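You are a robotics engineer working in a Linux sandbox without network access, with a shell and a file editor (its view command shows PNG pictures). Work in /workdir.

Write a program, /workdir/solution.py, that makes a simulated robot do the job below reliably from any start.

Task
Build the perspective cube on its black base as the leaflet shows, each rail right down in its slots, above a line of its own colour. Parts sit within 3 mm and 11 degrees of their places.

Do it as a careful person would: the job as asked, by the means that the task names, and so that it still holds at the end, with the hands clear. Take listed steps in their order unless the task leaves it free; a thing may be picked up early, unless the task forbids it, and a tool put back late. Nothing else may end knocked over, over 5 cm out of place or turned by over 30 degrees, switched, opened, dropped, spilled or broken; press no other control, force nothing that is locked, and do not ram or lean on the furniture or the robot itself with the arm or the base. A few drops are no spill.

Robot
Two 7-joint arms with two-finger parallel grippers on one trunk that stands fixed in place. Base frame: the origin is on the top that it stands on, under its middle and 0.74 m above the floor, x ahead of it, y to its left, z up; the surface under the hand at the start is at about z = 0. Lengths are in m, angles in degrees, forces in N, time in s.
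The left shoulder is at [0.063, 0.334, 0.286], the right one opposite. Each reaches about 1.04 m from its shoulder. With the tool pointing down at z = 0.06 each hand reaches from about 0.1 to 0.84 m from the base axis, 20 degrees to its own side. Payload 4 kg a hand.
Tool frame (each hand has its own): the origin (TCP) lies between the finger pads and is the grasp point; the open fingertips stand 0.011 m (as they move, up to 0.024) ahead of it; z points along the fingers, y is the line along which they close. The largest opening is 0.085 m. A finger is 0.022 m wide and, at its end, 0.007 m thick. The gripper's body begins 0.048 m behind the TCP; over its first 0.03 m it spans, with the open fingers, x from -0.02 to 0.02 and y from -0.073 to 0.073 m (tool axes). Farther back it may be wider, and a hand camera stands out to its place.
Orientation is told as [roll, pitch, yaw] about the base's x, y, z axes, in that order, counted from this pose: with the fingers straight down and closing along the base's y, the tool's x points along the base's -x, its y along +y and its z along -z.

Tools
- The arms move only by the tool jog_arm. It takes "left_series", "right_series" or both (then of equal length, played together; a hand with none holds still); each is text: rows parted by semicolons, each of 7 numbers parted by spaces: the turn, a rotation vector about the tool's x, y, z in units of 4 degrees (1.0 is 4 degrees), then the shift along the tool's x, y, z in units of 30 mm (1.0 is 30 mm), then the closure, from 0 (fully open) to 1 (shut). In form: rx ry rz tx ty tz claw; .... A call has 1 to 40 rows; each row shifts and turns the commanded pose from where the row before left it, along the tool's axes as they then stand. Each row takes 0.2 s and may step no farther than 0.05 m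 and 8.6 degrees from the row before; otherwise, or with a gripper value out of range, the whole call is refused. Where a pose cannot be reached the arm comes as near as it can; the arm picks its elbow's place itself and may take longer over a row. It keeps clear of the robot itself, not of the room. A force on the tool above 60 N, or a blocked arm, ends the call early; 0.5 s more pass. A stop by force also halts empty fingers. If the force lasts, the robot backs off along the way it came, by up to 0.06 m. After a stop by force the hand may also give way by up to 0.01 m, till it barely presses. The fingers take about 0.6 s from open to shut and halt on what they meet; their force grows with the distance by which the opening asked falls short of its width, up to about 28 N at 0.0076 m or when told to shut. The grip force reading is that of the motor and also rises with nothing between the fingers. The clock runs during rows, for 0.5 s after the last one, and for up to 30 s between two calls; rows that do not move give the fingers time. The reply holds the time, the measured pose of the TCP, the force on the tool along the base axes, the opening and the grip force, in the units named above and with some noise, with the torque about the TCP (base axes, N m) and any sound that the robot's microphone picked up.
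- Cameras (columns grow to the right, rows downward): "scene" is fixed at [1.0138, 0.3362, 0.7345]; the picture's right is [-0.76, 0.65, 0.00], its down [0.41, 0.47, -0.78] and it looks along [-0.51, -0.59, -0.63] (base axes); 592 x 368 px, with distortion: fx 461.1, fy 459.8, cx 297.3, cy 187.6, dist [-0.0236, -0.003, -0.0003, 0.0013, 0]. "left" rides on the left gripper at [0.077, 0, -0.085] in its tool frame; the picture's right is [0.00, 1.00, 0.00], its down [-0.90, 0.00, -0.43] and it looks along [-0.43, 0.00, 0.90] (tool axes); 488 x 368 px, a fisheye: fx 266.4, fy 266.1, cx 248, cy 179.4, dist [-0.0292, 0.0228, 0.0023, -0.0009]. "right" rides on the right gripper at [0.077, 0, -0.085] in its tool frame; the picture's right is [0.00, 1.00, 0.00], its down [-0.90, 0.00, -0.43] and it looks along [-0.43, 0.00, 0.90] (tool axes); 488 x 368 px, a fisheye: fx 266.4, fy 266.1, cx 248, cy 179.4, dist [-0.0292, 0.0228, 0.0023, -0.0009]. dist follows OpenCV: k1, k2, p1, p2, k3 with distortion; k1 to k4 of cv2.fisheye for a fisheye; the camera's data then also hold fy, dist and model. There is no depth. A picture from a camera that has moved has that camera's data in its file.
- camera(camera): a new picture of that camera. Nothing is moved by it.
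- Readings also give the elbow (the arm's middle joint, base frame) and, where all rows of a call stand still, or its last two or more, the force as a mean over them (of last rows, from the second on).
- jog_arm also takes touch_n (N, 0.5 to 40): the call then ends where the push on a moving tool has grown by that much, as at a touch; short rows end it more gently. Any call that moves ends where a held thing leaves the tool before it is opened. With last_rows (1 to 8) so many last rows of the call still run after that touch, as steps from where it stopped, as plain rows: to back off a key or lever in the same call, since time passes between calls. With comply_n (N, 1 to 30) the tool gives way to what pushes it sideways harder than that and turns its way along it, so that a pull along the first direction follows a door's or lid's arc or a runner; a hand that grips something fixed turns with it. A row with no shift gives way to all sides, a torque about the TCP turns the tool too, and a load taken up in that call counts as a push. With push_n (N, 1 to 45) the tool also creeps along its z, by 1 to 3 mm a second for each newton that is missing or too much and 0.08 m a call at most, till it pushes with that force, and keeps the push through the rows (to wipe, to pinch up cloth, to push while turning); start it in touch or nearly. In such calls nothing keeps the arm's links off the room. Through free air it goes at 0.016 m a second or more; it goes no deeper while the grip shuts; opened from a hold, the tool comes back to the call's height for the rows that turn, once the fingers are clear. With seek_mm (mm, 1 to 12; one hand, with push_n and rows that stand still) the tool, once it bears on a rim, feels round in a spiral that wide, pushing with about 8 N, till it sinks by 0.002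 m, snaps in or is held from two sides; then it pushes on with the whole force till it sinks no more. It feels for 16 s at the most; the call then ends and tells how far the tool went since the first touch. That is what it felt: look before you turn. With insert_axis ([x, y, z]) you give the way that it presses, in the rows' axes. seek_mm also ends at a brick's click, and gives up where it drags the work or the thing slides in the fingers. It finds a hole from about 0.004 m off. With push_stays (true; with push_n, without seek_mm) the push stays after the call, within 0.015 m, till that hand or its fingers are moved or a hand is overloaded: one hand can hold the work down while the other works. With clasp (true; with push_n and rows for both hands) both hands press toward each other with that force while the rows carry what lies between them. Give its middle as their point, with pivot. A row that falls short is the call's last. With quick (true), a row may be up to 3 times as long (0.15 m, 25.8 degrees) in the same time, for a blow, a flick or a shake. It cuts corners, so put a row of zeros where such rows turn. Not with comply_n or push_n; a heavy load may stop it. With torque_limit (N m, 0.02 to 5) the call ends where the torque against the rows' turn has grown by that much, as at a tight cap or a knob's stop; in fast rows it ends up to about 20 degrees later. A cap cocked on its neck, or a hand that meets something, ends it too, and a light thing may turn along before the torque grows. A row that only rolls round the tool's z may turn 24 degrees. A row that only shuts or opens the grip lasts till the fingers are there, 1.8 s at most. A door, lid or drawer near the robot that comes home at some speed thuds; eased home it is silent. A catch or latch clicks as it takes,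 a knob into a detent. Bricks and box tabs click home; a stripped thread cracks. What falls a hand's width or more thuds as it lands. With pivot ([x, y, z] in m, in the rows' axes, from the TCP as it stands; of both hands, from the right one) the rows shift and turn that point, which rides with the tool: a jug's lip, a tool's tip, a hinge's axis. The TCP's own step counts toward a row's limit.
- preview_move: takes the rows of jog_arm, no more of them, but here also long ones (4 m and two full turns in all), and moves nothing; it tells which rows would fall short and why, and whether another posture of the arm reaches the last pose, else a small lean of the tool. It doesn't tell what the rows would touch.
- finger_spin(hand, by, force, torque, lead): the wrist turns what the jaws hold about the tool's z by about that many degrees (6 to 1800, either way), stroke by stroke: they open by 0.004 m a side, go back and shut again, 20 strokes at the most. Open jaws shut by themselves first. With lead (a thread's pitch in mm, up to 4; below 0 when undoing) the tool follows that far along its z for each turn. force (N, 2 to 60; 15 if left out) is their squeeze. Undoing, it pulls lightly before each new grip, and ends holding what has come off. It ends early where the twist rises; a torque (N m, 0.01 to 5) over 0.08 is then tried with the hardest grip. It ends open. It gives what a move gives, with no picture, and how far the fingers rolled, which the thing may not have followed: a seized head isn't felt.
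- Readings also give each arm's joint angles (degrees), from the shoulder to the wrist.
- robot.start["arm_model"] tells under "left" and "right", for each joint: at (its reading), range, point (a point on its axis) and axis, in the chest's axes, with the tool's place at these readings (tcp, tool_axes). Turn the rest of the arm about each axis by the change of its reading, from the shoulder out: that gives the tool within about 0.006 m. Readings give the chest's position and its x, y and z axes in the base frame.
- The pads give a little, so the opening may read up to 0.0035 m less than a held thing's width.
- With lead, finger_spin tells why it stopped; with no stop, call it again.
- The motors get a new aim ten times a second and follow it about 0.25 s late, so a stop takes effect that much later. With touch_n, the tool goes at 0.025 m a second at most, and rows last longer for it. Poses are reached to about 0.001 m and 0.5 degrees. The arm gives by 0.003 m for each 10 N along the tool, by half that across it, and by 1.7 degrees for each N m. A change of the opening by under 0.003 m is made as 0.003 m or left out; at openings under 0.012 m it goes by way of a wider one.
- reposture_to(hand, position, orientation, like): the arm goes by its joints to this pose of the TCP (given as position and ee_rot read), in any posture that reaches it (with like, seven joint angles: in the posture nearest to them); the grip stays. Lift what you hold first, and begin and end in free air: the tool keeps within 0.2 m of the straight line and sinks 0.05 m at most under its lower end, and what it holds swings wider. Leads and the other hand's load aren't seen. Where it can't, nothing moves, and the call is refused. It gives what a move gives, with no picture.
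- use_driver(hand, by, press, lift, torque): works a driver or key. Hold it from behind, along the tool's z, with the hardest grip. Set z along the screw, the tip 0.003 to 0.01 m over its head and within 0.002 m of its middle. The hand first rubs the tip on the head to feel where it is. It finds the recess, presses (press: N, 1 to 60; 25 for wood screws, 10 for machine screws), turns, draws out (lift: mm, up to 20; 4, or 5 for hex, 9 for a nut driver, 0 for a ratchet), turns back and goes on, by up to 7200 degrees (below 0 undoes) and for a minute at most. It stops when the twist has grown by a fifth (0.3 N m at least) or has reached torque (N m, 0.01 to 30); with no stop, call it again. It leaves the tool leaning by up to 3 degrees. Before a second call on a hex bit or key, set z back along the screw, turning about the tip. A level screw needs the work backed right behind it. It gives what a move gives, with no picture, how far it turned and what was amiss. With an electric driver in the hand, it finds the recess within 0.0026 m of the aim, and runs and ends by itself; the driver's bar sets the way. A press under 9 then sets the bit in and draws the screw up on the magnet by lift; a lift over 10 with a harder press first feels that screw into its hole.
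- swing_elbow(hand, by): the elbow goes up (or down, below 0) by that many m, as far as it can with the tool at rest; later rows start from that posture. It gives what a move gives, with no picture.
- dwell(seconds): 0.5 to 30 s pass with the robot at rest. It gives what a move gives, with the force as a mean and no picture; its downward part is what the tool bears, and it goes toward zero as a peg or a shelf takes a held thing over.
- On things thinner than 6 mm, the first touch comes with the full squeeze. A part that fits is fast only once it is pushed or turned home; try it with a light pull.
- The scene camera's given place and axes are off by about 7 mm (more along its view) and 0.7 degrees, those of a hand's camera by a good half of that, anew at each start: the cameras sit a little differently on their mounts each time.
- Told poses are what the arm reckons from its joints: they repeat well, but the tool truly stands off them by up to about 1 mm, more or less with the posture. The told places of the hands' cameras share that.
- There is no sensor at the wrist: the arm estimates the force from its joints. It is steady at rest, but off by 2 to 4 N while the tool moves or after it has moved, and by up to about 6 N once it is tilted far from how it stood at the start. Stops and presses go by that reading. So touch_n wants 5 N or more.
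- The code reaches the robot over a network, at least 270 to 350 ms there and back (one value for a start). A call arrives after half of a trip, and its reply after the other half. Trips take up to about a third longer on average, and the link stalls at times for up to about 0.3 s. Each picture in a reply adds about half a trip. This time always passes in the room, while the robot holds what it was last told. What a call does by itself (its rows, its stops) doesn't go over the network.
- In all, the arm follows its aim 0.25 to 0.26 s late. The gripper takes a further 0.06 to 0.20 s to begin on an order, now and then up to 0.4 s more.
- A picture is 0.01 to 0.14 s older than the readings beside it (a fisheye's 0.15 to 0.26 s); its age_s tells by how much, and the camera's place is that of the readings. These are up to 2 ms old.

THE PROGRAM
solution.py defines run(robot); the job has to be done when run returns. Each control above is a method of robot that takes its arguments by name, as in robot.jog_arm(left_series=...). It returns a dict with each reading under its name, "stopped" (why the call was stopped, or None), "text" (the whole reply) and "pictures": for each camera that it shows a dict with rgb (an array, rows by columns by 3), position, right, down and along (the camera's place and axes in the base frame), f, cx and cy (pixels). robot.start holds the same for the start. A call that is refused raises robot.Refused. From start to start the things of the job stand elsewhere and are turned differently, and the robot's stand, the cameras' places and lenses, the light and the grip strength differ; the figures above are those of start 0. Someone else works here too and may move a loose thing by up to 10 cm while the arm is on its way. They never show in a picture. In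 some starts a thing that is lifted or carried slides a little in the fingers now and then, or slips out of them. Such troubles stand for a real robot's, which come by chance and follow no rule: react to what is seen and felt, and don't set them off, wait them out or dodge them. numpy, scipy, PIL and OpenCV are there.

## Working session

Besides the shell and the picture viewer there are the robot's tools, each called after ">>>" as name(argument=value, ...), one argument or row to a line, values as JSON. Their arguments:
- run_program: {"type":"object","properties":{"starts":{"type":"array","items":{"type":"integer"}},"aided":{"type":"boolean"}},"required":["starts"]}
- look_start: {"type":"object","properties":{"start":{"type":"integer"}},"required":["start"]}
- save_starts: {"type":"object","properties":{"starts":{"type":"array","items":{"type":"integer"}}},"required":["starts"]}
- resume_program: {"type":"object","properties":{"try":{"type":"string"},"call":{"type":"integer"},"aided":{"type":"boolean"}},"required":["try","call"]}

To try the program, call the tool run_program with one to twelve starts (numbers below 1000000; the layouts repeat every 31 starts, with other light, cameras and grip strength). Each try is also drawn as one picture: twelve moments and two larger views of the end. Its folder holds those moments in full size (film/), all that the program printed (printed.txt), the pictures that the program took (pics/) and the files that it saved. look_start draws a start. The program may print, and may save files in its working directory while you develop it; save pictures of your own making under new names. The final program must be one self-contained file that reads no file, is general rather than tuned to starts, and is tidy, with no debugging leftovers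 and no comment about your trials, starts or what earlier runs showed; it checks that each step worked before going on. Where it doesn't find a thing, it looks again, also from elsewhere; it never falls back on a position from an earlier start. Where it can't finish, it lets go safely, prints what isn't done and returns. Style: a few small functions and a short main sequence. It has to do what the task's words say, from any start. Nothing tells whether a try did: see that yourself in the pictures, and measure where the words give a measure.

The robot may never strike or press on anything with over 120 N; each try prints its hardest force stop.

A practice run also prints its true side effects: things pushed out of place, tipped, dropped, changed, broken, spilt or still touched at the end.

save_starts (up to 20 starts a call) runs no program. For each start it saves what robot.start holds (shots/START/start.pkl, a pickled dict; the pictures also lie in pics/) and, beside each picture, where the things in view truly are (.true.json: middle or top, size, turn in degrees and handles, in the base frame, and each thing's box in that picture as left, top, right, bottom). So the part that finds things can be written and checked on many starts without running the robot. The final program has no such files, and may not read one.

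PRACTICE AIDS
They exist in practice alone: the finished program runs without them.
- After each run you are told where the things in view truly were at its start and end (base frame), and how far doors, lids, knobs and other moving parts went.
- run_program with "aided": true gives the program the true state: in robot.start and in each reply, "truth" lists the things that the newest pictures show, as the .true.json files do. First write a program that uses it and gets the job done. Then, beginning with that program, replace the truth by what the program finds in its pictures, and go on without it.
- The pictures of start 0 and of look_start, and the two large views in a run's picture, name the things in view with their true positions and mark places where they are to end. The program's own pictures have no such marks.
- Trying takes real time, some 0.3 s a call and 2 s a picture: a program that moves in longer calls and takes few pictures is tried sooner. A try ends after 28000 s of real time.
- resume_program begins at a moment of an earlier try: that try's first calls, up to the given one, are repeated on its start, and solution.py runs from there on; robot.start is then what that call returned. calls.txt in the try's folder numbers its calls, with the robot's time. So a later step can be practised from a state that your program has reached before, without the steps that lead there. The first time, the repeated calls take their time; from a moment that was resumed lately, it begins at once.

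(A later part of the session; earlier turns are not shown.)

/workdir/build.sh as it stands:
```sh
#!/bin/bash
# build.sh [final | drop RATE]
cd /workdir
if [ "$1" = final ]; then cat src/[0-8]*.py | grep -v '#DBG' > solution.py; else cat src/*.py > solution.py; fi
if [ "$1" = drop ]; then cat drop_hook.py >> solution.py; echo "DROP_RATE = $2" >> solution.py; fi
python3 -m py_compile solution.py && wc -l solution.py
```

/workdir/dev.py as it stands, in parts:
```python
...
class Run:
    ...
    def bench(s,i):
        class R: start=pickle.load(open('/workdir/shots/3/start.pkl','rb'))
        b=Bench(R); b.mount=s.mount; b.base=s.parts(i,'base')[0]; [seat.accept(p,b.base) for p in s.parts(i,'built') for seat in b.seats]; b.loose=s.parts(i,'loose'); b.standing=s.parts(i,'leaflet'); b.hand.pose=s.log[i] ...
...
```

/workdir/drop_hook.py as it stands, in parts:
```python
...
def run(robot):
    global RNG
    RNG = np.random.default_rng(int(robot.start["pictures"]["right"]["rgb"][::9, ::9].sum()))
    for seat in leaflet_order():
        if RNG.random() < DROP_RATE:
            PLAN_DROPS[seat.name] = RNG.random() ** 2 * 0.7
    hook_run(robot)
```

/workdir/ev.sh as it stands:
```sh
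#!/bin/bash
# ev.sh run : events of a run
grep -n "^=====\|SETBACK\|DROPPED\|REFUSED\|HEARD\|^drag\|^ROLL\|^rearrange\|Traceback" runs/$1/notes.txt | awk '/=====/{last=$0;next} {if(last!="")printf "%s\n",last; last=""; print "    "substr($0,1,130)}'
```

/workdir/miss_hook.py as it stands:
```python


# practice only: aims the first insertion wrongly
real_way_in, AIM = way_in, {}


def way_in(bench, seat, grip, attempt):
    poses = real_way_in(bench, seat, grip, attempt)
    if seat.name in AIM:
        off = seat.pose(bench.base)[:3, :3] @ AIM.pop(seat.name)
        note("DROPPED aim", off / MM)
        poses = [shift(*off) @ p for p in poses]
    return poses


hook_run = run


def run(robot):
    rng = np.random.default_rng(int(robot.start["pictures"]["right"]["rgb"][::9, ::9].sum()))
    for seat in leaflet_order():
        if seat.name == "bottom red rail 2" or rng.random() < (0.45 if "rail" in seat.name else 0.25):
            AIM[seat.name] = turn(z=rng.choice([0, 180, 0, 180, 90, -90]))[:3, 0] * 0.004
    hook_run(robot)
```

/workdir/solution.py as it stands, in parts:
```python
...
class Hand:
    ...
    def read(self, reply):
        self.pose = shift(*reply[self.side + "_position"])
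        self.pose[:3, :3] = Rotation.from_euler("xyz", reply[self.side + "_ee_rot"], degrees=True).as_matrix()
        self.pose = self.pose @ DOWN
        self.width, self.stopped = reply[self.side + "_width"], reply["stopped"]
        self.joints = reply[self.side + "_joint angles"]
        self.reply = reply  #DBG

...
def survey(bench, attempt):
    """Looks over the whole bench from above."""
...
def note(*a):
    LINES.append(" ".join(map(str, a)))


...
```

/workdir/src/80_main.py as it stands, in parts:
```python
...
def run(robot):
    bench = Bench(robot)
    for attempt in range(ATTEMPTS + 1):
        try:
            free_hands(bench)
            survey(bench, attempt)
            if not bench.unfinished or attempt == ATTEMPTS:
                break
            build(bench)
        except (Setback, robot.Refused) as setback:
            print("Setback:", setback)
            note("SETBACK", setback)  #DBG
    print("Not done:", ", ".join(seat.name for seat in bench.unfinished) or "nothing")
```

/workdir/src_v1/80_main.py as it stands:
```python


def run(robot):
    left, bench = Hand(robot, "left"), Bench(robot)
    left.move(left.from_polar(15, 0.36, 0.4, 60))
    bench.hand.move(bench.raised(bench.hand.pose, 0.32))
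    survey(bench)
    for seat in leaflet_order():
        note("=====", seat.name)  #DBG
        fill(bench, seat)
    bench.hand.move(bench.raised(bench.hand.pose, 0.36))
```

```bash
cd /workdir && ./ev.sh 030_start141 | head -40; grep -c . src/*.py
```

```text
50:===== top block 2
    52:rearrange block [ 205.5 -403.2  217.1] yaw -0.1 tilt 0.0 q0.00 to block [478.1  50.4  29. ] yaw 90.0 tilt 0.0 q0.00
127:===== top block 1
    128:drag green [ 297.6 -399.4   79.9] yaw 4.9 tilt 16.0 q0.73 [17.5  30.31  0.  ] -75.00000000000003 clear 0.8
236:===== top green rail 2
    237:SETBACK no part was found for top green rail 2
285:===== top green rail 2
    287:rearrange block [ 375.2 -232.7  216.6] yaw -179.7 tilt 0.0 q0.00 to block [478.1  50.4  29. ] yaw -90.0 tilt 0.0 q0.00
360:===== top block 3
    362:rearrange blue [ 374.7 -232.8  131.5] yaw -179.3 tilt 0.0 q0.00 to blue [194.9 -47.5  92. ] yaw 0.0 tilt 0.0 q0.00
436:===== post 3
    438:rearrange block [ 206.  -232.7  216.5] yaw -90.4 tilt 0.0 q0.00 to block [333.7  74.5  29. ] yaw -90.0 tilt 0.0 q0.00
516:===== post 3
    518:rearrange green [ 290.8 -401.7  216.5] yaw 0.6 tilt 0.0 q0.69 to green [335.  -82.5  18. ] yaw 180.0 tilt 0.0 q0.00
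593:===== post 3
    595:rearrange block [ 375.8 -402.1  216.5] yaw 87.8 tilt 0.0 q0.79 to block [ 450.9 -681.4   29. ] yaw -90.0 tilt 0.0 q0.00
670:===== post 3
    672:rearrange blue [ 376.2 -401.6  131.4] yaw 90.2 tilt 0.0 q0.70 to blue [ 194.9 -127.5   92. ] yaw 0.0 tilt 0.0 q0.00
749:===== post 2
    751:rearrange green [ 309.1 -377.1   63.8] yaw 8.9 tilt 0.0 q0.78 to green [ 217.5 -690.5   18. ] yaw -30.0 tilt 0.0 q0.00
src/10_geom.py:51
src/15_shapes.py:59
src/20_hand.py:80
src/30_view.py:79
src/40_fit.py:98
src/50_find.py:141
src/55_cube.py:51
src/60_bench.py:174
src/65_grips.py:72
src/70_job.py:130
src/75_mend.py:109
src/80_main.py:37
src/90_debug.py:44
```

```bash
cd /workdir && python3 - <<'EOF'
def sub(f,a,b):
    s=open('src/'+f).read(); assert s.count(a)==1,(f,a,s.count(a)); open('src/'+f,'w').write(s.replace(a,b))
sub('80_main.py','''            survey(bench, attempt)
''','''            survey(bench, attempt)
            if len(bench.built + bench.loose) < len(bench.seats):
                note("SETBACK (second look)")  #DBG
                survey(bench, attempt + 2)
''')
EOF
./build.sh && cat miss_hook.py >> solution.py
```

```text
1411 solution.py
```

>>> run_program(
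  starts=[141,145,151],
  aided=true,
)

```text
start 141: the program ran to its end; ended at 1340 s after 536 calls; force stops 0; side effects: none; picture: runs/031_start141/film.png
truly, at the start (base frame, m): corner block middle [0.451, -0.681, 0.029], turned 24.0 degrees; corner block middle [0.355, -0.682, 0.029], turned 5.0 degrees; corner block middle [0.289, -0.701, 0.029], turned -84.0 degrees; corner block middle [0.218, -0.69, 0.029], turned -109.0 degrees; corner block middle [0.478, 0.051, 0.029], turned 7.0 degrees; corner block middle [0.334, 0.075, 0.029], turned 72.0 degrees; corner block middle [0.267, 0.055, 0.029], turned -177.0 degrees; corner block middle [0.15, -0.085, 0.029], turned -97.0 degrees; red rail middle [0.445, -0.552, 0.018], turned -89.0 degrees; red rail middle [0.39, -0.552, 0.018], turned -92.0 degrees; red rail middle [0.335, -0.552, 0.018], turned -88.0 degrees; red rail middle [0.28, -0.552, 0.018], turned -91.0 degrees; green rail middle [0.445, -0.082, 0.018], turned -89.0 degrees; green rail middle [0.39, -0.082, 0.018], turned -92.0 degrees; green rail middle [0.335, -0.082, 0.018], turned -88.0 degrees; green rail middle [0.28, -0.082, 0.018], turned -91.0 degrees
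truly, at the end (base frame, m): corner block middle [0.376, -0.404, 0.047], turned 90.0 degrees; corner block middle [0.205, -0.405, 0.047], turned 0.0 degrees; corner block middle [0.206, -0.406, 0.217], turned 0.0 degrees; corner block middle [0.205, -0.235, 0.047], turned -90.0 degrees; corner block middle [0.375, -0.233, 0.047], turned -180.0 degrees; corner block middle [0.374, -0.233, 0.217], turned -179.0 degrees; corner block middle [0.377, -0.404, 0.217], turned 90.0 degrees; corner block middle [0.205, -0.235, 0.217], turned -90.0 degrees; red rail middle [0.375, -0.319, 0.047], turned -90.0 degrees; red rail middle [0.376, -0.318, 0.217], turned 91.0 degrees; red rail middle [0.205, -0.321, 0.047], turned 90.0 degrees; red rail middle [0.206, -0.321, 0.217], turned 90.0 degrees; green rail middle [0.291, -0.405, 0.047], turned 1.0 degrees; green rail middle [0.29, -0.234, 0.217], turned -179.0 degrees; green rail middle [0.29, -0.234, 0.047], turned 1.0 degrees; green rail middle [0.292, -0.405, 0.217], turned -179.0 degrees
Setback: the fingers did not get hold of the block part
Setback: the hand has no room as it holds the green part
Not done: nothing

start 145: the program ran to its end; ended at 1401 s after 544 calls; force stops 0; side effects: none; picture: runs/031_start145/film.png
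truly, at the start (base frame, m): corner block middle [0.414, -0.669, 0.029], turned -72.0 degrees; corner block middle [0.34, -0.705, 0.029], turned -65.0 degrees; corner block middle [0.273, -0.703, 0.029], turned 45.0 degrees; corner block middle [0.195, -0.682, 0.029], turned 174.0 degrees; corner block middle [0.472, 0.042, 0.029], turned 102.0 degrees; corner block middle [0.355, 0.048, 0.029], turned -86.0 degrees; corner block middle [0.257, 0.055, 0.029], turned -168.0 degrees; corner block middle [0.324, 0.164, 0.02], turned 96.0 degrees; red rail middle [0.445, -0.552, 0.018], turned -89.0 degrees; red rail middle [0.39, -0.552, 0.018], turned -92.0 degrees; red rail middle [0.335, -0.552, 0.018], turned -88.0 degrees; red rail middle [0.28, -0.552, 0.018], turned -91.0 degrees; green rail middle [0.445, -0.082, 0.018], turned -89.0 degrees; green rail middle [0.39, -0.082, 0.018], turned -92.0 degrees; green rail middle [0.335, -0.082, 0.018], turned -88.0 degrees; green rail middle [0.28, -0.082, 0.018], turned -91.0 degrees
truly, at the end (base frame, m): corner block middle [0.376, -0.403, 0.047], turned 90.0 degrees; corner block middle [0.375, -0.404, 0.217], turned 89.0 degrees; corner block middle [0.207, -0.232, 0.217], turned -90.0 degrees; corner block middle [0.206, -0.402, 0.217], turned 0.0 degrees; corner block middle [0.206, -0.402, 0.047], turned 0.0 degrees; corner block middle [0.376, -0.232, 0.047], turned 180.0 degrees; corner block middle [0.376, -0.232, 0.217], turned -180.0 degrees; corner block middle [0.206, -0.232, 0.047], turned -90.0 degrees; red rail middle [0.376, -0.318, 0.047], turned 90.0 degrees; red rail middle [0.206, -0.317, 0.047], turned 90.0 degrees; red rail middle [0.376, -0.319, 0.217], turned 90.0 degrees; red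 rail middle [0.207, -0.317, 0.217], turned 90.0 degrees; green rail middle [0.292, -0.232, 0.047], turned 180.0 degrees; green rail middle [0.291, -0.403, 0.047], turned 180.0 degrees; green rail middle [0.291, -0.403, 0.217], turned -1.0 degrees; green rail middle [0.292, -0.232, 0.217], turned 0.0 degrees
Setback: the fingers did not get hold of the block part
Setback: the hand has no room as it holds the red part
Not done: nothing

start 151: the program ran to its end; ended at 1820 s after 699 calls; force stops 0; side effects: none; picture: runs/031_start151/film.png
truly, at the start (base frame, m): corner block middle [0.467, -0.677, 0.029], turned 6.0 degrees; corner block middle [0.34, -0.666, 0.029], turned 81.0 degrees; corner block middle [0.275, -0.682, 0.029], turned 93.0 degrees; corner block middle [0.117, -0.69, 0.025], turned 44.0 degrees; corner block middle [0.409, 0.065, 0.029], turned -119.0 degrees; corner block middle [0.341, 0.052, 0.029], turned -174.0 degrees; corner block middle [0.264, 0.073, 0.029], turned -29.0 degrees; corner block middle [0.142, -0.058, 0.029], turned 163.0 degrees; red rail middle [0.445, -0.552, 0.018], turned -89.0 degrees; red rail middle [0.39, -0.552, 0.018], turned -92.0 degrees; red rail middle [0.335, -0.552, 0.018], turned -88.0 degrees; red rail middle [0.28, -0.552, 0.018], turned -91.0 degrees; green rail middle [0.445, -0.082, 0.018], turned -89.0 degrees; green rail middle [0.39, -0.082, 0.018], turned -92.0 degrees; green rail middle [0.335, -0.082, 0.018], turned -88.0 degrees; green rail middle [0.28, -0.082, 0.018], turned -91.0 degrees
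truly, at the end (base frame, m): corner block middle [0.205, -0.402, 0.047], turned -1.0 degrees; corner block middle [0.205, -0.402, 0.217], turned -3.0 degrees; corner block middle [0.375, -0.402, 0.047], turned 90.0 degrees; corner block middle [0.376, -0.232, 0.217], turned -179.0 degrees; corner block middle [0.375, -0.403, 0.217], turned 90.0 degrees; corner block middle [0.375, -0.232, 0.047], turned -179.0 degrees; corner block middle [0.206, -0.232, 0.047], turned -90.0 degrees; corner block middle [0.206, -0.232, 0.217], turned -86.0 degrees; red rail middle [0.375, -0.318, 0.047], turned 90.0 degrees; red rail middle [0.206, -0.316, 0.047], turned 90.0 degrees; red rail middle [0.376, -0.316, 0.217], turned 90.0 degrees; red rail middle [0.206, -0.317, 0.217], turned -90.0 degrees; green rail middle [0.29, -0.232, 0.047], turned 0.0 degrees; green rail middle [0.29, -0.402, 0.047], turned 0.0 degrees; green rail middle [0.29, -0.403, 0.217], turned 0.0 degrees; green rail middle [0.291, -0.231, 0.217], turned -1.0 degrees
Setback: the hand has no room as it holds the red part
Setback: top red rail 2 finds nothing to rest on
Setback: the red part lies otherwise than it seemed
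Not done: nothing
```

```bash
cd /workdir && for r in 031_start141 031_start145 031_start151; do echo "#### $r"; grep "^=====\|DROPPED\|SETBACK\|^short\|^drag\|^rearr" runs/$r/notes.txt | awk '/=====/{if(f)print line; line=$0; f=0; next} /DROPPED|SETBACK|drag|rearr/{f=1} {line=line" | "substr($0,1,50)} END{if(f)print line}'; done; grep -n -B22 "no room" runs/031_start141/notes.txt | grep -v "^[0-9]*-look" | cut -c1-190
```

```text
#### 031_start141
===== bottom block 4 | SETBACK the fingers did not get hold of the block 
===== bottom block 4 | DROPPED aim [-0.  4. -0.] | short 13.6 | short -0.4
===== bottom green rail 1 | DROPPED aim [-0. -4.  0.] | short 26.5 | short -1.7
===== bottom green rail 2 | DROPPED aim [-4.  0.  0.] | short 13.7 | SETBACK the hand has no room as it holds the green | short 0.8
===== bottom red rail 2 | DROPPED aim [ 0.01 -4.    0.  ] | short -0.8
===== top block 2 | DROPPED aim [-4.   -0.01  0.  ] | short 13.2 | short 12.9 | short 12.9 | short -0.7
===== top block 4 | DROPPED aim [ 0.01 -4.    0.  ] | short 13.2 | short -0.6
===== top green rail 2 | DROPPED aim [4.   0.04 0.  ] | short -0.6
#### 031_start145
===== bottom block 3 | SETBACK the fingers did not get hold of the block 
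===== bottom green rail 2 | DROPPED aim [-0.01 -4.    0.  ] | short 27.5 | short -2.3
===== bottom red rail 2 | DROPPED aim [0.02 4.   0.  ] | short 12.2 | SETBACK the hand has no room as it holds the red p | short 2.8
===== post 2 | DROPPED aim [ 0.01  4.   -0.  ] | short 13.4 | short -0.8
===== top green rail 1 | DROPPED aim [-0.03 -4.    0.  ] | short 27.3 | short -0.7
===== top red rail 1 | DROPPED aim [-0.01 -4.    0.  ] | short 11.1 | short -1.7
===== top red rail 2 | DROPPED aim [0.01 4.   0.  ] | short 12.6 | short -2.5
#### 031_start151
===== bottom red rail 1 | DROPPED aim [4.   0.01 0.  ] | short 27.2 | short -0.5
===== bottom red rail 2 | DROPPED aim [-0.02  4.    0.  ] | short 8.1 | SETBACK the hand has no room as it holds the red p | short -2.6
===== post 1 | DROPPED aim [-4. -0.  0.] | short 12.9 | short -1.1
===== top block 2 | DROPPED aim [-4. -0.  0.] | short 13.2 | short -1.0
===== top green rail 1 | DROPPED aim [-4. -0.  0.] | short 12.3 | short -2.3
===== top red rail 2 | DROPPED aim [-0.01 -4.    0.  ] | short -5.3 | SETBACK top red rail 2 finds nothing to rest on | short 3.0 | SETBACK (second look)
===== top block 1 | rearrange red [ 380.1 -312.8   84.6] yaw 89.1 tilt | SETBACK the red part lies otherwise than it seemed
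===== top block 1 | rearrange red [ 375.  -311.6   77.2] yaw -89.6 til | short 3.6
===== top block 2 | drag block [ 375.  -413.4  217.3] yaw 89.0 tilt 0.
283-jog 18 {'touch_n': 8} off [ 0.09 -0.11  0.27] [-0.11  0.    0.39] w 27.5 F [2.6, -0.2, 1.4] J [  34   38   -3  112    4   30 -133] None
284-jog 3 {} off [-0.1 -0.1 -0.2] [-0.  -0.1 -0. ] w 18.0 F [2.4, -0.2, 1.2] J [  34   38   -3  112    4   30 -133] None
285-jog 12 {'touch_n': 20} off [-0.51 -0.28 -0.4 ] [ 0.  0. -0.] w 18.0 F [0.7, 0.4, -2.7] J [  34   34   -4  111    3   35 -132] None
286-jog 19 {} off [0.32 0.89 0.61] [ 0.    0.1  -0.22] w 18.0 F [1.1, 2.6, 0.4] J [ -3  14 -31 138  14  31 -39] None
288-hold q0.64 (0.64) slid [ 0.47  0.06 -1.01] [ 0.04  0.59 -0.04] TRUTH err [ 0.1 -0.9 -0.5] yaw 0.3 tilt 0
289-bearer block [ 375.2 -232.9   46.9] yaw -179.9 tilt 0.0 q0.86 moved [-0.17 -0.09 -0.  ] TRUTH err [ 0.2 -0.9 -0.1] yaw 0.1 tilt 0
290-bearer block [ 204.4 -232.6   46.9] yaw -89.6 tilt 0.0 q0.38 moved [ 0.46  0.   -0.02] TRUTH err [-0.6 -0.6 -0.1] yaw 0.4 tilt 0
291-DROPPED aim [-4.  0.  0.]
292-jog 6 {} off [-0.88 -0.27  0.1 ] [0.16 0.19 0.22] w 18.0 F [3.0, 1.3, 0.4] J [ -5  20 -32 134  14  34 -38] None
293-jog 5 {'touch_n': 12} off [ 0.82 -0.48  0.04] [-0.24 -0.21  0.22] w 18.0 F [-0.1, 0.2, 0.6] J [ -3  22 -30 134  16  33 -40] None
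294-jog 3 {'touch_n': 12} off [0.02 0.82 0.02] [ 0.21  0.09 -0.28] w 18.0 F [0.7, 1.4, -1.7] J [ -4  22 -30 134  16  33 -39] None
295-jog 10 {'touch_n': 12} off [ 0.62 -0.88 -2.1 ] [ 0.14 -0.61  0.32] w 18.0 F [2.0, 0.9, 4.4] J [  0  20 -27 138  20  26 -44] None
296-jog 3 {'touch_n': 12} off [ 1.33 -1.08 -0.51] [ 0.04  0.19 -0.08] w 18.0 F [4.0, 1.7, 7.3] J [  2  21 -26 139  21  24 -46] None
297-jog 9 {'touch_n': 12} off [ -0.26   0.04 -19.69] [-0.07  0.49 -0.18] w 18.0 F [1.7, 1.5, 2.5] J [  4  21 -24 140  23  22 -48] stopped in row 5 (right hand): the force on the tool changed
298-short 13.7
299-jog 6 {} off [-0.8   0.8   0.31] [ 0. -0.  0.] w 18.0 F [1.0, 0.8, -1.4] J [ -1  17 -29 138  17  28 -42] None
300-jog 6 {} off [ 0.34 -0.77 -0.3 ] [-0.17 -0.21 -0.18] w 18.0 F [1.4, -0.5, 0.7] J [ -3  14 -31 137  14  32 -39] None
302-hold q0.66 (0.33) slid [0.74 0.07 0.77] [ -0.03 -11.05   0.18] TRUTH err [-0.8 -0.7 -2.5] yaw -0.1 tilt 13
303-bearer block [ 374.9 -233.    46.9] yaw -178.0 tilt 0.0 q0.79 moved [-0.3  -0.11 -0.  ] TRUTH err [-0.1 -1.  -0.1] yaw 0.0 tilt 0
304-bearer block [ 204.6 -233.6   46.9] yaw -89.7 tilt 0.0 q0.28 moved [ 0.66 -1.   -0.03] TRUTH err [-0.4 -0.6 -0.1] yaw 0.3 tilt 0
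305:SETBACK the hand has no room as it holds the green part
```

```bash
cd /workdir && sed -e 's/if RNG.random() < DROP_RATE:/if seat.on_base[2, 3] > 0.05 and RNG.random() < DROP_RATE:/; s/RNG.random() \*\* 2 \* 0.7/0.5 + 0.5 * RNG.random()/' drop_hook.py > late_hook.py && ./build.sh && cat late_hook.py >> solution.py && echo "DROP_RATE = 0.2" >> solution.py && tail -12 solution.py
```

```text
1411 solution.py

hook_run = run


def run(robot):
    global RNG
    RNG = np.random.default_rng(int(robot.start["pictures"]["right"]["rgb"][::9, ::9].sum()))
    for seat in leaflet_order():
        if seat.on_base[2, 3] > 0.05 and RNG.random() < DROP_RATE:
            PLAN_DROPS[seat.name] = 0.5 + 0.5 * RNG.random()
    hook_run(robot)
DROP_RATE = 0.2
```

>>> run_program(
  starts=[152,153,154,155,156,157],
  aided=true,
)

```text
start 152: the program ran to its end; ended at 2948 s after 1100 calls; force stops 0; side effects: cube block5 on the floor; picture: runs/032_start152/film.png
truly, at the start (base frame, m): corner block middle [0.543, -0.701, 0.029], turned 25.0 degrees; corner block middle [0.468, -0.67, 0.029], turned -169.0 degrees; corner block middle [0.375, -0.682, 0.029], turned 93.0 degrees; corner block middle [0.247, -0.694, 0.029], turned 37.0 degrees; corner block middle [0.572, 0.066, 0.029], turned 171.0 degrees; corner block middle [0.511, 0.033, 0.029], turned 103.0 degrees; corner block middle [0.375, 0.048, 0.029], turned -175.0 degrees; corner block middle [0.304, 0.071, 0.029], turned -27.0 degrees; red rail middle [0.545, -0.552, 0.018], turned -89.0 degrees; red rail middle [0.49, -0.552, 0.018], turned -92.0 degrees; red rail middle [0.435, -0.552, 0.018], turned -88.0 degrees; red rail middle [0.38, -0.552, 0.018], turned -91.0 degrees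; green rail middle [0.545, -0.082, 0.018], turned -89.0 degrees; green rail middle [0.49, -0.082, 0.018], turned -92.0 degrees; green rail middle [0.435, -0.082, 0.018], turned -88.0 degrees; green rail middle [0.38, -0.082, 0.018], turned -91.0 degrees
truly, at the end (base frame, m): corner block middle [0.476, -0.402, 0.047], turned 90.0 degrees; corner block middle [0.476, -0.402, 0.217], turned 90.0 degrees; corner block middle [0.305, -0.402, 0.047], turned 0.0 degrees; corner block middle [0.305, -0.402, 0.217], turned 0.0 degrees; corner block middle [0.77, -0.474, -0.72], turned -180.0 degrees; corner block middle [0.475, -0.232, 0.217], turned 180.0 degrees; corner block middle [0.475, -0.232, 0.047], turned 180.0 degrees; corner block middle [0.305, -0.232, 0.047], turned -90.0 degrees; red rail middle [0.545, -0.552, 0.018], turned -89.0 degrees; red rail middle [0.475, -0.317, 0.047], turned 90.0 degrees; red rail middle [0.305, -0.317, 0.047], turned -90.0 degrees; red rail middle [0.38, -0.552, 0.018], turned -91.0 degrees; green rail middle [0.545, -0.082, 0.018], turned -89.0 degrees; green rail middle [0.39, -0.232, 0.047], turned 0.0 degrees; green rail middle [0.391, -0.402, 0.047], turned 0.0 degrees; green rail middle [0.38, -0.082, 0.018], turned -91.0 degrees
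Setback: practice drop
Setback: the arm did not get there (stopped in row 15 (right hand): the held thing left the tool; the commanded pose is now the measured one)
Setback: the blue part is no longer there
Setback: the blue part is no longer there
Setback: the blue part is no longer there
Setback: post 4 does not go in
Setback: the fingers did not get hold of the blue part
Setback: practice drop
Setback: no part was found for top block 4
Setback: no part was found for top block 4
Setback: no part was found for top block 4
Setback: the block part cannot be reached
Setback: the block part cannot be reached
Setback: the block part cannot be reached
Setback: the block part cannot be reached
Setback: the block part cannot be reached
Setback: the block part cannot be reached
Setback: the block part cannot be reached
Setback: the block part cannot be reached
Setback: the block part cannot be reached
Setback: the block part cannot be reached
Setback: the block part cannot be reached
Setback: the block part cannot be reached
Not done: top block 4, top green rail 1, top green rail 2, top red rail 1, top red rail 2

start 153: the program ran to its end; ended at 2325 s after 885 calls; force stops 0; side effects: none; picture: runs/032_start153/film.png
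truly, at the start (base frame, m): corner block middle [0.539, -0.703, 0.029], turned 51.0 degrees; corner block middle [0.453, -0.705, 0.029], turned 63.0 degrees; corner block middle [0.362, -0.671, 0.029], turned -162.0 degrees; corner block middle [0.222, -0.693, 0.025], turned -75.0 degrees; corner block middle [0.59, 0.07, 0.027], turned 157.0 degrees; corner block middle [0.312, 0.064, 0.029], turned 162.0 degrees; corner block middle [0.386, 0.066, 0.029], turned -114.0 degrees; corner block middle [0.218, -0.027, 0.024], turned -6.0 degrees; red rail middle [0.545, -0.552, 0.018], turned -89.0 degrees; red rail middle [0.49, -0.552, 0.018], turned -92.0 degrees; red rail middle [0.435, -0.552, 0.018], turned -88.0 degrees; red rail middle [0.38, -0.552, 0.018], turned -91.0 degrees; green rail middle [0.545, -0.082, 0.018], turned -89.0 degrees; green rail middle [0.49, -0.082, 0.018], turned -92.0 degrees; green rail middle [0.435, -0.082, 0.018], turned -88.0 degrees; green rail middle [0.38, -0.082, 0.018], turned -91.0 degrees
truly, at the end (base frame, m): corner block middle [0.306, -0.403, 0.217], turned 0.0 degrees; corner block middle [0.475, -0.403, 0.047], turned 90.0 degrees; corner block middle [0.305, -0.403, 0.047], turned 0.0 degrees; corner block middle [0.475, -0.403, 0.217], turned 90.0 degrees; corner block middle [0.305, -0.232, 0.217], turned -90.0 degrees; corner block middle [0.305, -0.232, 0.047], turned -90.0 degrees; corner block middle [0.476, -0.232, 0.047], turned 180.0 degrees; corner block middle [0.476, -0.232, 0.217], turned 180.0 degrees; red rail middle [0.475, -0.318, 0.047], turned 90.0 degrees; red rail middle [0.306, -0.318, 0.217], turned 90.0 degrees; red rail middle [0.305, -0.317, 0.047], turned 90.0 degrees; red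 rail middle [0.476, -0.317, 0.217], turned -90.0 degrees; green rail middle [0.391, -0.232, 0.217], turned -180.0 degrees; green rail middle [0.39, -0.232, 0.047], turned 0.0 degrees; green rail middle [0.39, -0.403, 0.047], turned 180.0 degrees; green rail middle [0.39, -0.403, 0.217], turned 0.0 degrees
Setback: the block part is no longer there
Setback: the block part has slipped out of the fingers
Setback: practice drop
Setback: practice drop
Setback: the fingers did not get hold of the blue part
Setback: the fingers did not get hold of the blue part
Setback: the fingers did not get hold of the blue part
Setback: practice drop
Setback: practice drop
Not done: nothing

start 154: the program ran to its end; ended at 1541 s after 592 calls; force stops 0; side effects: none; picture: runs/032_start154/film.png
truly, at the start (base frame, m): corner block middle [0.535, -0.682, 0.029], turned -90.0 degrees; corner block middle [0.435, -0.683, 0.029], turned -70.0 degrees; corner block middle [0.336, -0.706, 0.029], turned 64.0 degrees; corner block middle [0.213, -0.695, 0.024], turned -165.0 degrees; corner block middle [0.537, 0.067, 0.029], turned -123.0 degrees; corner block middle [0.455, 0.048, 0.029], turned -86.0 degrees; corner block middle [0.353, 0.08, 0.029], turned -92.0 degrees; corner block middle [0.23, -0.019, 0.027], turned -4.0 degrees; red rail middle [0.545, -0.552, 0.018], turned -89.0 degrees; red rail middle [0.49, -0.552, 0.018], turned -92.0 degrees; red rail middle [0.435, -0.552, 0.018], turned -88.0 degrees; red rail middle [0.38, -0.552, 0.018], turned -91.0 degrees; green rail middle [0.545, -0.082, 0.018], turned -89.0 degrees; green rail middle [0.49, -0.082, 0.018], turned -92.0 degrees; green rail middle [0.435, -0.082, 0.018], turned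 -88.0 degrees; green rail middle [0.38, -0.082, 0.018], turned -91.0 degrees
truly, at the end (base frame, m): corner block middle [0.305, -0.402, 0.217], turned 0.0 degrees; corner block middle [0.476, -0.402, 0.047], turned 90.0 degrees; corner block middle [0.305, -0.402, 0.047], turned 0.0 degrees; corner block middle [0.475, -0.231, 0.217], turned -180.0 degrees; corner block middle [0.306, -0.232, 0.047], turned -92.0 degrees; corner block middle [0.475, -0.232, 0.047], turned -180.0 degrees; corner block middle [0.476, -0.402, 0.217], turned 90.0 degrees; corner block middle [0.306, -0.232, 0.217], turned -90.0 degrees; red rail middle [0.475, -0.316, 0.047], turned 90.0 degrees; red rail middle [0.475, -0.316, 0.217], turned 90.0 degrees; red rail middle [0.305, -0.317, 0.047], turned -90.0 degrees; red rail middle [0.305, -0.317, 0.217], turned 90.0 degrees; green rail middle [0.391, -0.231, 0.217], turned -180.0 degrees; green rail middle [0.39, -0.232, 0.047], turned 1.0 degrees; green rail middle [0.39, -0.402, 0.047], turned 0.0 degrees; green rail middle [0.392, -0.402, 0.217], turned 0.0 degrees
Setback: the fingers did not get hold of the block part
Setback: practice drop
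Setback: the block part lies otherwise than it seemed
Setback: practice drop
Not done: nothing

start 155: the program ran to its end; ended at 1351 s after 520 calls; force stops 0; side effects: none; picture: runs/032_start155/film.png
truly, at the start (base frame, m): corner block middle [0.535, -0.632, 0.029], turned -90.0 degrees; corner block middle [0.461, -0.653, 0.029], turned 112.0 degrees; corner block middle [0.391, -0.653, 0.029], turned 42.0 degrees; corner block middle [0.295, -0.632, 0.029], turned 174.0 degrees; corner block middle [0.535, 0.098, 0.029], turned -2.0 degrees; corner block middle [0.438, 0.099, 0.029], turned 12.0 degrees; corner block middle [0.375, 0.098, 0.029], turned -175.0 degrees; corner block middle [0.253, 0.082, 0.029], turned -104.0 degrees; red rail middle [0.545, -0.502, 0.018], turned -89.0 degrees; red rail middle [0.49, -0.502, 0.018], turned -92.0 degrees; red rail middle [0.435, -0.502, 0.018], turned -88.0 degrees; red rail middle [0.38, -0.502, 0.018], turned -91.0 degrees; green rail middle [0.545, -0.032, 0.018], turned -89.0 degrees; green rail middle [0.49, -0.032, 0.018], turned -92.0 degrees; green rail middle [0.435, -0.032, 0.018], turned -88.0 degrees; green rail middle [0.38, -0.032, 0.018], turned -91.0 degrees
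truly, at the end (base frame, m): corner block middle [0.305, -0.351, 0.217], turned 0.0 degrees; corner block middle [0.475, -0.351, 0.047], turned 90.0 degrees; corner block middle [0.305, -0.181, 0.217], turned -90.0 degrees; corner block middle [0.305, -0.351, 0.047], turned 0.0 degrees; corner block middle [0.475, -0.181, 0.047], turned -180.0 degrees; corner block middle [0.475, -0.351, 0.217], turned 90.0 degrees; corner block middle [0.305, -0.181, 0.047], turned -90.0 degrees; corner block middle [0.476, -0.18, 0.217], turned -180.0 degrees; red rail middle [0.475, -0.265, 0.047], turned 90.0 degrees; red rail middle [0.476, -0.265, 0.217], turned -90.0 degrees; red rail middle [0.305, -0.266, 0.047], turned -90.0 degrees; red rail middle [0.305, -0.265, 0.217], turned -90.0 degrees; green rail middle [0.39, -0.18, 0.217], turned -180.0 degrees; green rail middle [0.39, -0.181, 0.047], turned -180.0 degrees; green rail middle [0.39, -0.351, 0.047], turned 0.0 degrees; green rail middle [0.391, -0.351, 0.217], turned 0.0 degrees
Setback: practice drop
Setback: the fingers did not get hold of the block part
Not done: nothing

start 156: the program ran to its end; ended at 1526 s after 576 calls; force stops 0; side effects: none; picture: runs/032_start156/film.png
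truly, at the start (base frame, m): corner block middle [0.5, -0.623, 0.029], turned -43.0 degrees; corner block middle [0.405, -0.632, 0.029], turned 5.0 degrees; corner block middle [0.256, -0.653, 0.029], turned -176.0 degrees; corner block middle [0.161, -0.63, 0.02], turned -62.0 degrees; corner block middle [0.53, 0.122, 0.029], turned -109.0 degrees; corner block middle [0.387, 0.094, 0.029], turned 176.0 degrees; corner block middle [0.318, 0.094, 0.029], turned -118.0 degrees; corner block middle [0.181, 0.036, 0.027], turned 171.0 degrees; red rail middle [0.495, -0.502, 0.018], turned -89.0 degrees; red rail middle [0.44, -0.502, 0.018], turned -92.0 degrees; red rail middle [0.385, -0.502, 0.018], turned -88.0 degrees; red rail middle [0.33, -0.502, 0.018], turned -91.0 degrees; green rail middle [0.495, -0.032, 0.018], turned -89.0 degrees; green rail middle [0.44, -0.032, 0.018], turned -92.0 degrees; green rail middle [0.385, -0.032, 0.018], turned -88.0 degrees; green rail middle [0.33, -0.032, 0.018], turned -91.0 degrees
truly, at the end (base frame, m): corner block middle [0.426, -0.351, 0.047], turned 90.0 degrees; corner block middle [0.256, -0.351, 0.047], turned 0.0 degrees; corner block middle [0.256, -0.181, 0.217], turned -90.0 degrees; corner block middle [0.257, -0.351, 0.217], turned 0.0 degrees; corner block middle [0.427, -0.351, 0.217], turned 90.0 degrees; corner block middle [0.425, -0.181, 0.047], turned -180.0 degrees; corner block middle [0.255, -0.181, 0.047], turned -90.0 degrees; corner block middle [0.425, -0.18, 0.217], turned -180.0 degrees; red rail middle [0.426, -0.265, 0.217], turned 91.0 degrees; red rail middle [0.426, -0.266, 0.047], turned 90.0 degrees; red rail middle [0.255, -0.266, 0.047], turned 90.0 degrees; red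 rail middle [0.257, -0.266, 0.217], turned 91.0 degrees; green rail middle [0.341, -0.181, 0.047], turned -180.0 degrees; green rail middle [0.342, -0.35, 0.217], turned -180.0 degrees; green rail middle [0.342, -0.351, 0.047], turned 0.0 degrees; green rail middle [0.34, -0.181, 0.217], turned 0.0 degrees
Setback: the fingers did not get hold of the green part
Setback: practice drop
Setback: practice drop
Not done: nothing

start 157: the program ran to its end; ended at 2096 s after 794 calls; force stops 0; side effects: none; picture: runs/032_start157/film.png
truly, at the start (base frame, m): corner block middle [0.535, -0.682, 0.029], turned -90.0 degrees; corner block middle [0.455, -0.682, 0.029], turned 5.0 degrees; corner block middle [0.386, -0.689, 0.029], turned 108.0 degrees; corner block middle [0.295, -0.682, 0.029], turned 174.0 degrees; corner block middle [0.535, 0.048, 0.029], turned -2.0 degrees; corner block middle [0.455, 0.048, 0.029], turned -86.0 degrees; corner block middle [0.375, 0.048, 0.029], turned -175.0 degrees; corner block middle [0.261, 0.057, 0.029], turned 17.0 degrees; red rail middle [0.545, -0.552, 0.018], turned -89.0 degrees; red rail middle [0.49, -0.552, 0.018], turned -92.0 degrees; red rail middle [0.435, -0.552, 0.018], turned -88.0 degrees; red rail middle [0.38, -0.552, 0.018], turned -91.0 degrees; green rail middle [0.545, -0.082, 0.018], turned -89.0 degrees; green rail middle [0.49, -0.082, 0.018], turned -92.0 degrees; green rail middle [0.435, -0.082, 0.018], turned -88.0 degrees; green rail middle [0.38, -0.082, 0.018], turned -91.0 degrees
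truly, at the end (base frame, m): corner block middle [0.307, -0.401, 0.217], turned 1.0 degrees; corner block middle [0.476, -0.401, 0.047], turned 90.0 degrees; corner block middle [0.307, -0.231, 0.217], turned -89.0 degrees; corner block middle [0.306, -0.401, 0.047], turned 1.0 degrees; corner block middle [0.477, -0.231, 0.217], turned -180.0 degrees; corner block middle [0.476, -0.232, 0.047], turned -180.0 degrees; corner block middle [0.306, -0.231, 0.047], turned -90.0 degrees; corner block middle [0.477, -0.401, 0.217], turned 90.0 degrees; red rail middle [0.476, -0.316, 0.047], turned 90.0 degrees; red rail middle [0.307, -0.315, 0.217], turned -90.0 degrees; red rail middle [0.306, -0.316, 0.047], turned -90.0 degrees; red rail middle [0.477, -0.316, 0.217], turned -90.0 degrees; green rail middle [0.392, -0.401, 0.217], turned 180.0 degrees; green rail middle [0.392, -0.231, 0.047], turned 180.0 degrees; green rail middle [0.392, -0.401, 0.047], turned 0.0 degrees; green rail middle [0.392, -0.231, 0.217], turned 180.0 degrees
Setback: the fingers did not get hold of the red part
Setback: practice drop
Setback: the block part lies otherwise than it seemed
Setback: practice drop
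Setback: the block part lies otherwise than it seemed
Setback: the block part lies otherwise than it seemed
Setback: practice drop
Setback: practice drop
Not done: nothing
```

```bash
cd /workdir && cat > ev2.sh <<'EOF'
#!/bin/bash
for r in "$@"; do echo "#### $r"; grep "^=====\|DROPPED\|SETBACK\|^short\|^drag\|^rearr\|^ROLL" runs/$r/notes.txt | sed 's/  */ /g' | awk '/=====/{if(f)print line; line=substr($0,7); f=0; next} /DROPPED|SETBACK|drag|rearr/{f=1} {line=line" | "substr($0,1,66)} END{if(f)print line}' | uniq -c | sed 's/^ *//'; done
EOF
chmod +x ev2.sh; ./ev2.sh 032_start152 032_start153 032_start157 032_start154
```

```text
#### 032_start152
1 post 1 | DROPPED post 1 row 18 at [ 0.31 -0.43 0.22] | SETBACK practice drop
1 post 2 | SETBACK the arm did not get there (stopped in row 15 (right hand):
1 post 4 | rearrange blue [ 500.5 -490.3 17.2] yaw 157.5 tilt 90.0 q0.68 to b | short 11.2
3 post 4 | SETBACK the blue part is no longer there
1 post 4 | short 6.3 | short 6.4 | short 14.5 | short 13.4 | SETBACK post 4 does not go in | short -4.9
1 post 4 | SETBACK the fingers did not get hold of the blue part
1 top block 3 | DROPPED top block 3 row 7 at [ 0.56 -0.03 0.28] | SETBACK practice drop | SETBACK (second look)
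3 top block 4 | SETBACK no part was found for top block 4 | SETBACK (second look)
12 top block 4 | SETBACK the block part cannot be reached
#### 032_start153
1 bottom block 2 | SETBACK the block part is no longer there
1 bottom block 2 | SETBACK the block part has slipped out of the fingers
1 post 1 | DROPPED post 1 row 8 at [ 0.31 -0.44 0.22] | SETBACK practice drop
1 post 3 | DROPPED post 3 row 13 at [ 0.47 -0.34 0.36] | SETBACK practice drop
1 post 4 | drag blue [ 353.6 -510.5 24. ] yaw 115.7 tilt 90.0 q0.74 [ -0. -35
1 post 4 | drag blue [ 356. -546.5 17.8] yaw 125.5 tilt 90.0 q0.51 [-17.5 -30
3 post 4 | SETBACK the fingers did not get hold of the blue part
1 post 4 | drag blue [ 339.7 -563.1 17.1] yaw -178.6 tilt 90.0 q0.75 [ 17.5 -
1 post 4 | DROPPED post 4 row 26 at [ 0.31 -0.33 0.34] | SETBACK practice drop
1 post 4 | rearrange blue [ 304.7 -402.6 131.8] yaw -0.3 tilt 0.0 q0.80 to bl | short -0.5
1 top red rail 1 | DROPPED top red rail 1 row 10 at [ 0.49 -0.38 0.29] | SETBACK practice drop | SETBACK (second look)
#### 032_start157
1 bottom red rail 1 | SETBACK the fingers did not get hold of the red part
1 top block 1 | DROPPED top block 1 row 23 at [ 0.37 -0.5 0.28] | SETBACK practice drop
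1 top block 3 | rearrange block [536.3 48.7 27.4] yaw 15.6 tilt 90.0 q0.67 to bloc | SETBACK the block part lies otherwise than it seemed
1 top block 3 | DROPPED top block 3 row 18 at [ 0.52 -0.13 0.28] | SETBACK practice drop
1 top block 3 | rearrange block [ 345.8 -487. 28.8] yaw -141.0 tilt 90.0 q0.74 to  | SETBACK the block part lies otherwise than it seemed
1 top block 3 | rearrange block [ 459.3 -126.5 28. ] yaw -139.3 tilt 90.0 q0.66 to | SETBACK the block part lies otherwise than it seemed
1 top block 4 | rearrange block [ 345.9 -487. 28.7] yaw -100.3 tilt 90.0 q0.75 to  | short -0.2
1 top block 4 | DROPPED top block 4 row 13 at [ 0.33 -0.11 0.27] | SETBACK practice drop
1 top block 4 | rearrange block [ 347.4 -139.4 28.8] yaw 168.9 tilt 0.0 q0.64 to b | short -0.6
1 top green rail 1 | DROPPED top green rail 1 row 8 at [ 0.42 -0.15 0.29] | SETBACK practice drop
#### 032_start154
1 bottom block 4 | SETBACK the fingers did not get hold of the block part
1 top block 4 | DROPPED top block 4 row 14 at [ 0.3 -0.2 0.28] | SETBACK practice drop
1 top block 4 | rearrange block [345.9 -38.8 28.3] yaw -165.8 tilt 90.0 q0.63 to b | SETBACK the block part lies otherwise than it seemed
1 top block 4 | rearrange block [345.6 -38.4 28.4] yaw -52.0 tilt 90.0 q0.64 to bl | short -0.3
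1 top red rail 1 | DROPPED top red rail 1 row 7 at [ 0.5 -0.5 0.29] | SETBACK practice drop
```

```bash
cd /workdir && f=runs/032_start152/notes.txt; a=$(grep -n "^===== post 4" $f | head -1 | cut -d: -f1); b=$(grep -n "^===== top block 1" $f | head -1 | cut -d: -f1); sed -n "$a,${b}p" $f | grep -v "^jog [0-9]* {} \|swing\|^base again\|^again [grb][rel][edo]\|^found [grb][rel][edo]\|again blue.* 13[0-9]\.[0-9 ]\]" | awk '/^look/{l=$0;next}{if(l)printf "[%s] ",l; l=""; print}' | sed 's/  */ /g; s/J \[.*\] //' | cut -c1-170
```

```text
===== post 4
chose blue [ 500.5 -490.3 17.2] yaw 157.5 tilt 90.0 q0.68 cost 2.9 pitch -0 yaw 150 tips [ -5.85 -0. -15. ]
rearrange blue [ 500.5 -490.3 17.2] yaw 157.5 tilt 90.0 q0.68 to blue [304. 71.3 18. ] yaw 33.4 tilt 90.0 q0.00
[look 70] pick blue [ 500.9 -490.5 17.5] yaw -163.0 tilt 90.0 q0.80 was blue [ 500.5 -490.3 17.2] yaw 157.5 tilt 90.0 q0.68 
jog 18 {'touch_n': 8} off [0.24 0.3 0.39] [-0.31 -0.08 -0.06] w 27.6 F [1.1, -0.6, 0.5] None
jog 12 {'touch_n': 20} off [-0.07 0.21 0. ] [0. 0. 0.] w 18.0 F [-0.5, 0.1, -2.1] None
[look 71] hold q0.69 (0.69) slid [-0.04 -0.44 -0.05] [-0.05 -0.23 0.05] 
bearer base [ 389.8 -316.9 27. ] yaw -0.1 tilt 0.0 q0.00 moved [0. 0. 0.] 
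jog 5 {'touch_n': 12} off [ 0.6 -0.17 -4.15] [-0.15 -0.53 -0.25] w 18.0 F [-0.2, -2.3, 7.6] None
short 11.2
[look 72] placed blue [304.9 70.5 29.4] yaw 115.6 tilt 89.4 q0.63 moved [ 0.39 -0.73 0.41] 
[look 82] again blue [304.3 71.3 23.5] yaw 100.1 tilt 85.5 q0.70 moved 6.0 4 1
found blue [304.3 71.3 23.5] yaw 100.1 tilt 90.0 q0.70 
===== post 4
chose blue [304.3 71.3 23.5] yaw 100.1 tilt 90.0 q0.70 cost 12.5 pitch -45 yaw -90 tips [-1.92 0. 36.92]
[look 83] pick blue [305.5 69.4 24.1] yaw 6.9 tilt 90.0 q0.42 was blue [304.3 71.3 23.5] yaw 100.1 tilt 90.0 q0.70 
SETBACK the blue part is no longer there
[look 93] again blue [304.2 71.4 22.5] yaw 103.0 tilt 85.4 q0.65 moved 1.0 4 1
found blue [304.2 71.4 22.5] yaw 103.0 tilt 90.0 q0.65 
===== post 4
chose blue [304.2 71.4 22.5] yaw 103.0 tilt 90.0 q0.65 cost 14.6 pitch -45 yaw -90 tips [-1.9 0. 36.9]
[look 94] pick blue [305.7 71.3 23.6] yaw -16.9 tilt 90.0 q0.40 was blue [304.2 71.4 22.5] yaw 103.0 tilt 90.0 q0.65 
SETBACK the blue part is no longer there
[look 104] again blue [304. 71.2 22.7] yaw 103.7 tilt 85.6 q0.71 moved 0.3 4 1
found blue [304. 71.2 22.7] yaw 103.7 tilt 90.0 q0.71 
===== post 4
chose blue [304. 71.2 22.7] yaw 103.7 tilt 90.0 q0.71 cost 17.7 pitch 45 yaw -90 tips [ 1.91 -0. 36.91]
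[look 105] pick blue [305.2 69.7 22.8] yaw -36.6 tilt 90.0 q0.43 was blue [304. 71.2 22.7] yaw 103.7 tilt 90.0 q0.71 
SETBACK the blue part is no longer there
[look 115] again blue [303.9 71.4 22.2] yaw 106.7 tilt 85.1 q0.69 moved 0.5 4 1
found blue [303.9 71.4 22.2] yaw 106.7 tilt 90.0 q0.69 
===== post 4
chose blue [303.9 71.4 22.2] yaw 106.7 tilt 90.0 q0.69 cost 20.3 pitch 45 yaw -90 tips [ 1.92 -0. 36.92]
[look 116] pick blue [312.7 66.2 23.4] yaw 139.0 tilt 89.8 q0.51 was blue [303.9 71.4 22.2] yaw 106.7 tilt 90.0 q0.69 
jog 18 {'touch_n': 8} off [ 0.02 -0.47 -0.8 ] [-0.18 -0.11 0.09] w 28.4 F [1.7, -1.3, 0.0] None
jog 12 {'touch_n': 20} off [0.02 0.09 0.27] [-0. 0. -0.] w 18.0 F [-0.7, -0.4, -0.5] None
[look 117] hold q0.47 (0.47) slid [-4.48 -0.43 0.89] [ 0.1 -3.41 0.1 ] 
bearer block [ 305.4 -231.5 46.9] yaw -89.9 tilt 0.0 q0.39 moved [0.04 0.15 0. ] TRUTH err [ 0.4 0.5 -0.1] yaw 0.1 tilt 0
jog 5 {'touch_n': 12} off [-0.19 -0.27 0.42] [-0.4 -0.08 -0.07] w 18.0 F [0.8, -1.3, -2.3] None
jog 5 {'touch_n': 12} off [ 9.24 -0.14 -8.09] [-0.4 -0.18 -0.07] w 18.0 F [1.4, -2.4, 0.6] stopped in row 3 (right hand): the force on the tool changed by as much as was 
short 6.3
[look 118] hold q0.40 (0.40) slid [ 0.28 -0.13 0.01] [ 0.1 -0.21 0.1 ] 
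bearer block [ 303.7 -231.9 46.8] yaw -90.6 tilt 0.0 q0.45 moved [-1.66 -0.32 -0. ] TRUTH err [-2.3 0.1 -0.2] yaw -0.6 tilt 0
jog 5 {'touch_n': 12} off [-0.1 -0.1 0.11] [ 0.18 0.11 -0.3 ] w 18.0 F [1.4, -2.7, 0.9] None
jog 6 {'touch_n': 12} off [ 8.16 -0.04 -9.43] [ 0.18 0.01 -0.3 ] w 18.0 F [1.4, -3.4, 2.2] stopped in row 4 (right hand): the force on the tool changed by as much as was 
short 6.4
[look 119] hold q0.41 (0.37) slid [-2.91 0.13 5.35] [-0.09 2.43 -0.16] 
bearer block [ 301.5 -231.9 46.8] yaw -90.7 tilt 0.0 q0.50 moved [-2.12 0.05 -0. ] TRUTH err [-3.5 0.1 -0.2] yaw -0.7 tilt 0
jog 5 {'touch_n': 12} off [ 5.05 0.11 -5.57] [-0.12 -0.06 -0.22] w 18.0 F [1.6, -1.2, -0.6] stopped in row 4 (right hand): the force on the tool changed by as much as was
short 14.5
[look 120] hold q0.51 (0.51) slid [-2.05 -0.1 -0.63] [ 0.09 -1.73 0.06] 
bearer block [ 300.9 -227.4 46.8] yaw -90.9 tilt 0.0 q0.48 moved [-0.68 4.46 -0. ] TRUTH err [-4.1 4.6 -0.2] yaw -0.9 tilt 0
jog 5 {'touch_n': 12} off [ 4.5 0.14 -4.49] [-0.12 -0.2 0.13] w 18.0 F [1.0, -2.0, -0.5] stopped in row 4 (right hand): the force on the tool changed by as much as was as
short 13.4
SETBACK post 4 does not go in
[look 121] hold q0.64 (0.50) slid [1.28 0.05 1.82] [-0.06 -2.09 -0.12] 
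bearer base [ 390.1 -316.9 26.9] yaw -0.1 tilt 0.0 q0.00 moved [0. 0. 0.] 
jog 5 {'touch_n': 12} off [-0.6 0.79 -0.02] [ 0.09 0.18 -0. ] w 18.0 F [2.2, 0.6, 0.5] None
jog 6 {'touch_n': 12} off [-0.44 0.39 -1.07] [ 0.12 -0.42 -0.08] w 18.0 F [0.8, -0.2, 3.3] None
short -4.9
[look 122] placed blue [313.3 64.3 18.4] yaw -34.9 tilt 89.6 q0.43 moved [ 0.55 -1.56 -0.56] 
[look 132] again blue [312.3 65.3 16.8] yaw 72.4 tilt 89.8 q0.68 moved 2.2 4 1
found blue [312.3 65.3 16.8] yaw 72.4 tilt 90.0 q0.68 
===== post 4
chose blue [312.3 65.3 16.8] yaw 72.4 tilt 90.0 q0.68 cost 22.6 pitch -35 yaw -90 tips [-3.16 0. 39.51]
[look 133] pick blue [313. 65.2 17.4] yaw 175.7 tilt 90.0 q0.80 was blue [312.3 65.3 16.8] yaw 72.4 tilt 90.0 q0.68 
jog 18 {'touch_n': 8} off [ 1.03 -0.34 -14.83] [-0.29 -0.16 -0.2 ] w 27.6 F [1.5, -2.1, 0.5] stopped in row 15 (right hand): the force on the tool changed by as much as w
SETBACK the fingers did not get hold of the blue part
[look 143] again blue [312.1 65.3 16.3] yaw 73.7 tilt 89.8 q0.67 moved 1.5 4 1
found blue [312.1 65.3 16.3] yaw 73.7 tilt 90.0 q0.67 
===== post 4
chose blue [312.1 65.3 16.3] yaw 73.7 tilt 90.0 q0.67 cost 25.8 pitch -45 yaw -90 tips [-1.93 0. 36.93]
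[look 144] pick blue [311.7 64.8 17.4] yaw -179.4 tilt 90.0 q0.76 was blue [312.1 65.3 16.3] yaw 73.7 tilt 90.0 q0.67 
jog 18 {'touch_n': 8} off [ 0.38 -0.74 0.84] [-0.04 -0.15 0.21] w 27.6 F [1.6, -1.8, 1.0] None
jog 12 {'touch_n': 20} off [-0.17 0.17 -0.03] [ 0. 0. -0.] w 18.0 F [0.6, -1.1, 0.0] None
[look 145] hold q0.52 (0.52) slid [ 1.43 -0.28 1.74] [-0.08 -0.09 0.06] 
bearer block [ 304.6 -232.4 46.9] yaw -89.5 tilt 0.0 q0.65 moved [-0.54 -0.54 0.05] TRUTH err [-0.4 -0.4 -0.1] yaw 0.5 tilt 0
jog 5 {'touch_n': 12} off [ 0.37 0.29 -0.55] [-0.08 -0.06 0.05] w 18.0 F [0.4, 0.0, 1.8] None
jog 6 {'touch_n': 12} off [-4.29 -0.32 -4.51] [-0.08 -0.06 0.05] w 18.0 F [1.3, 0.6, 2.7] stopped in row 6 (right hand): the force on the tool changed by as much as was a
short 0.2
[look 146] placed blue [ 304.2 -232.5 131.8] yaw -89.4 tilt 0.2 q0.65 moved [-0.2 -0.18 -0.24] 
===== top block 1
```

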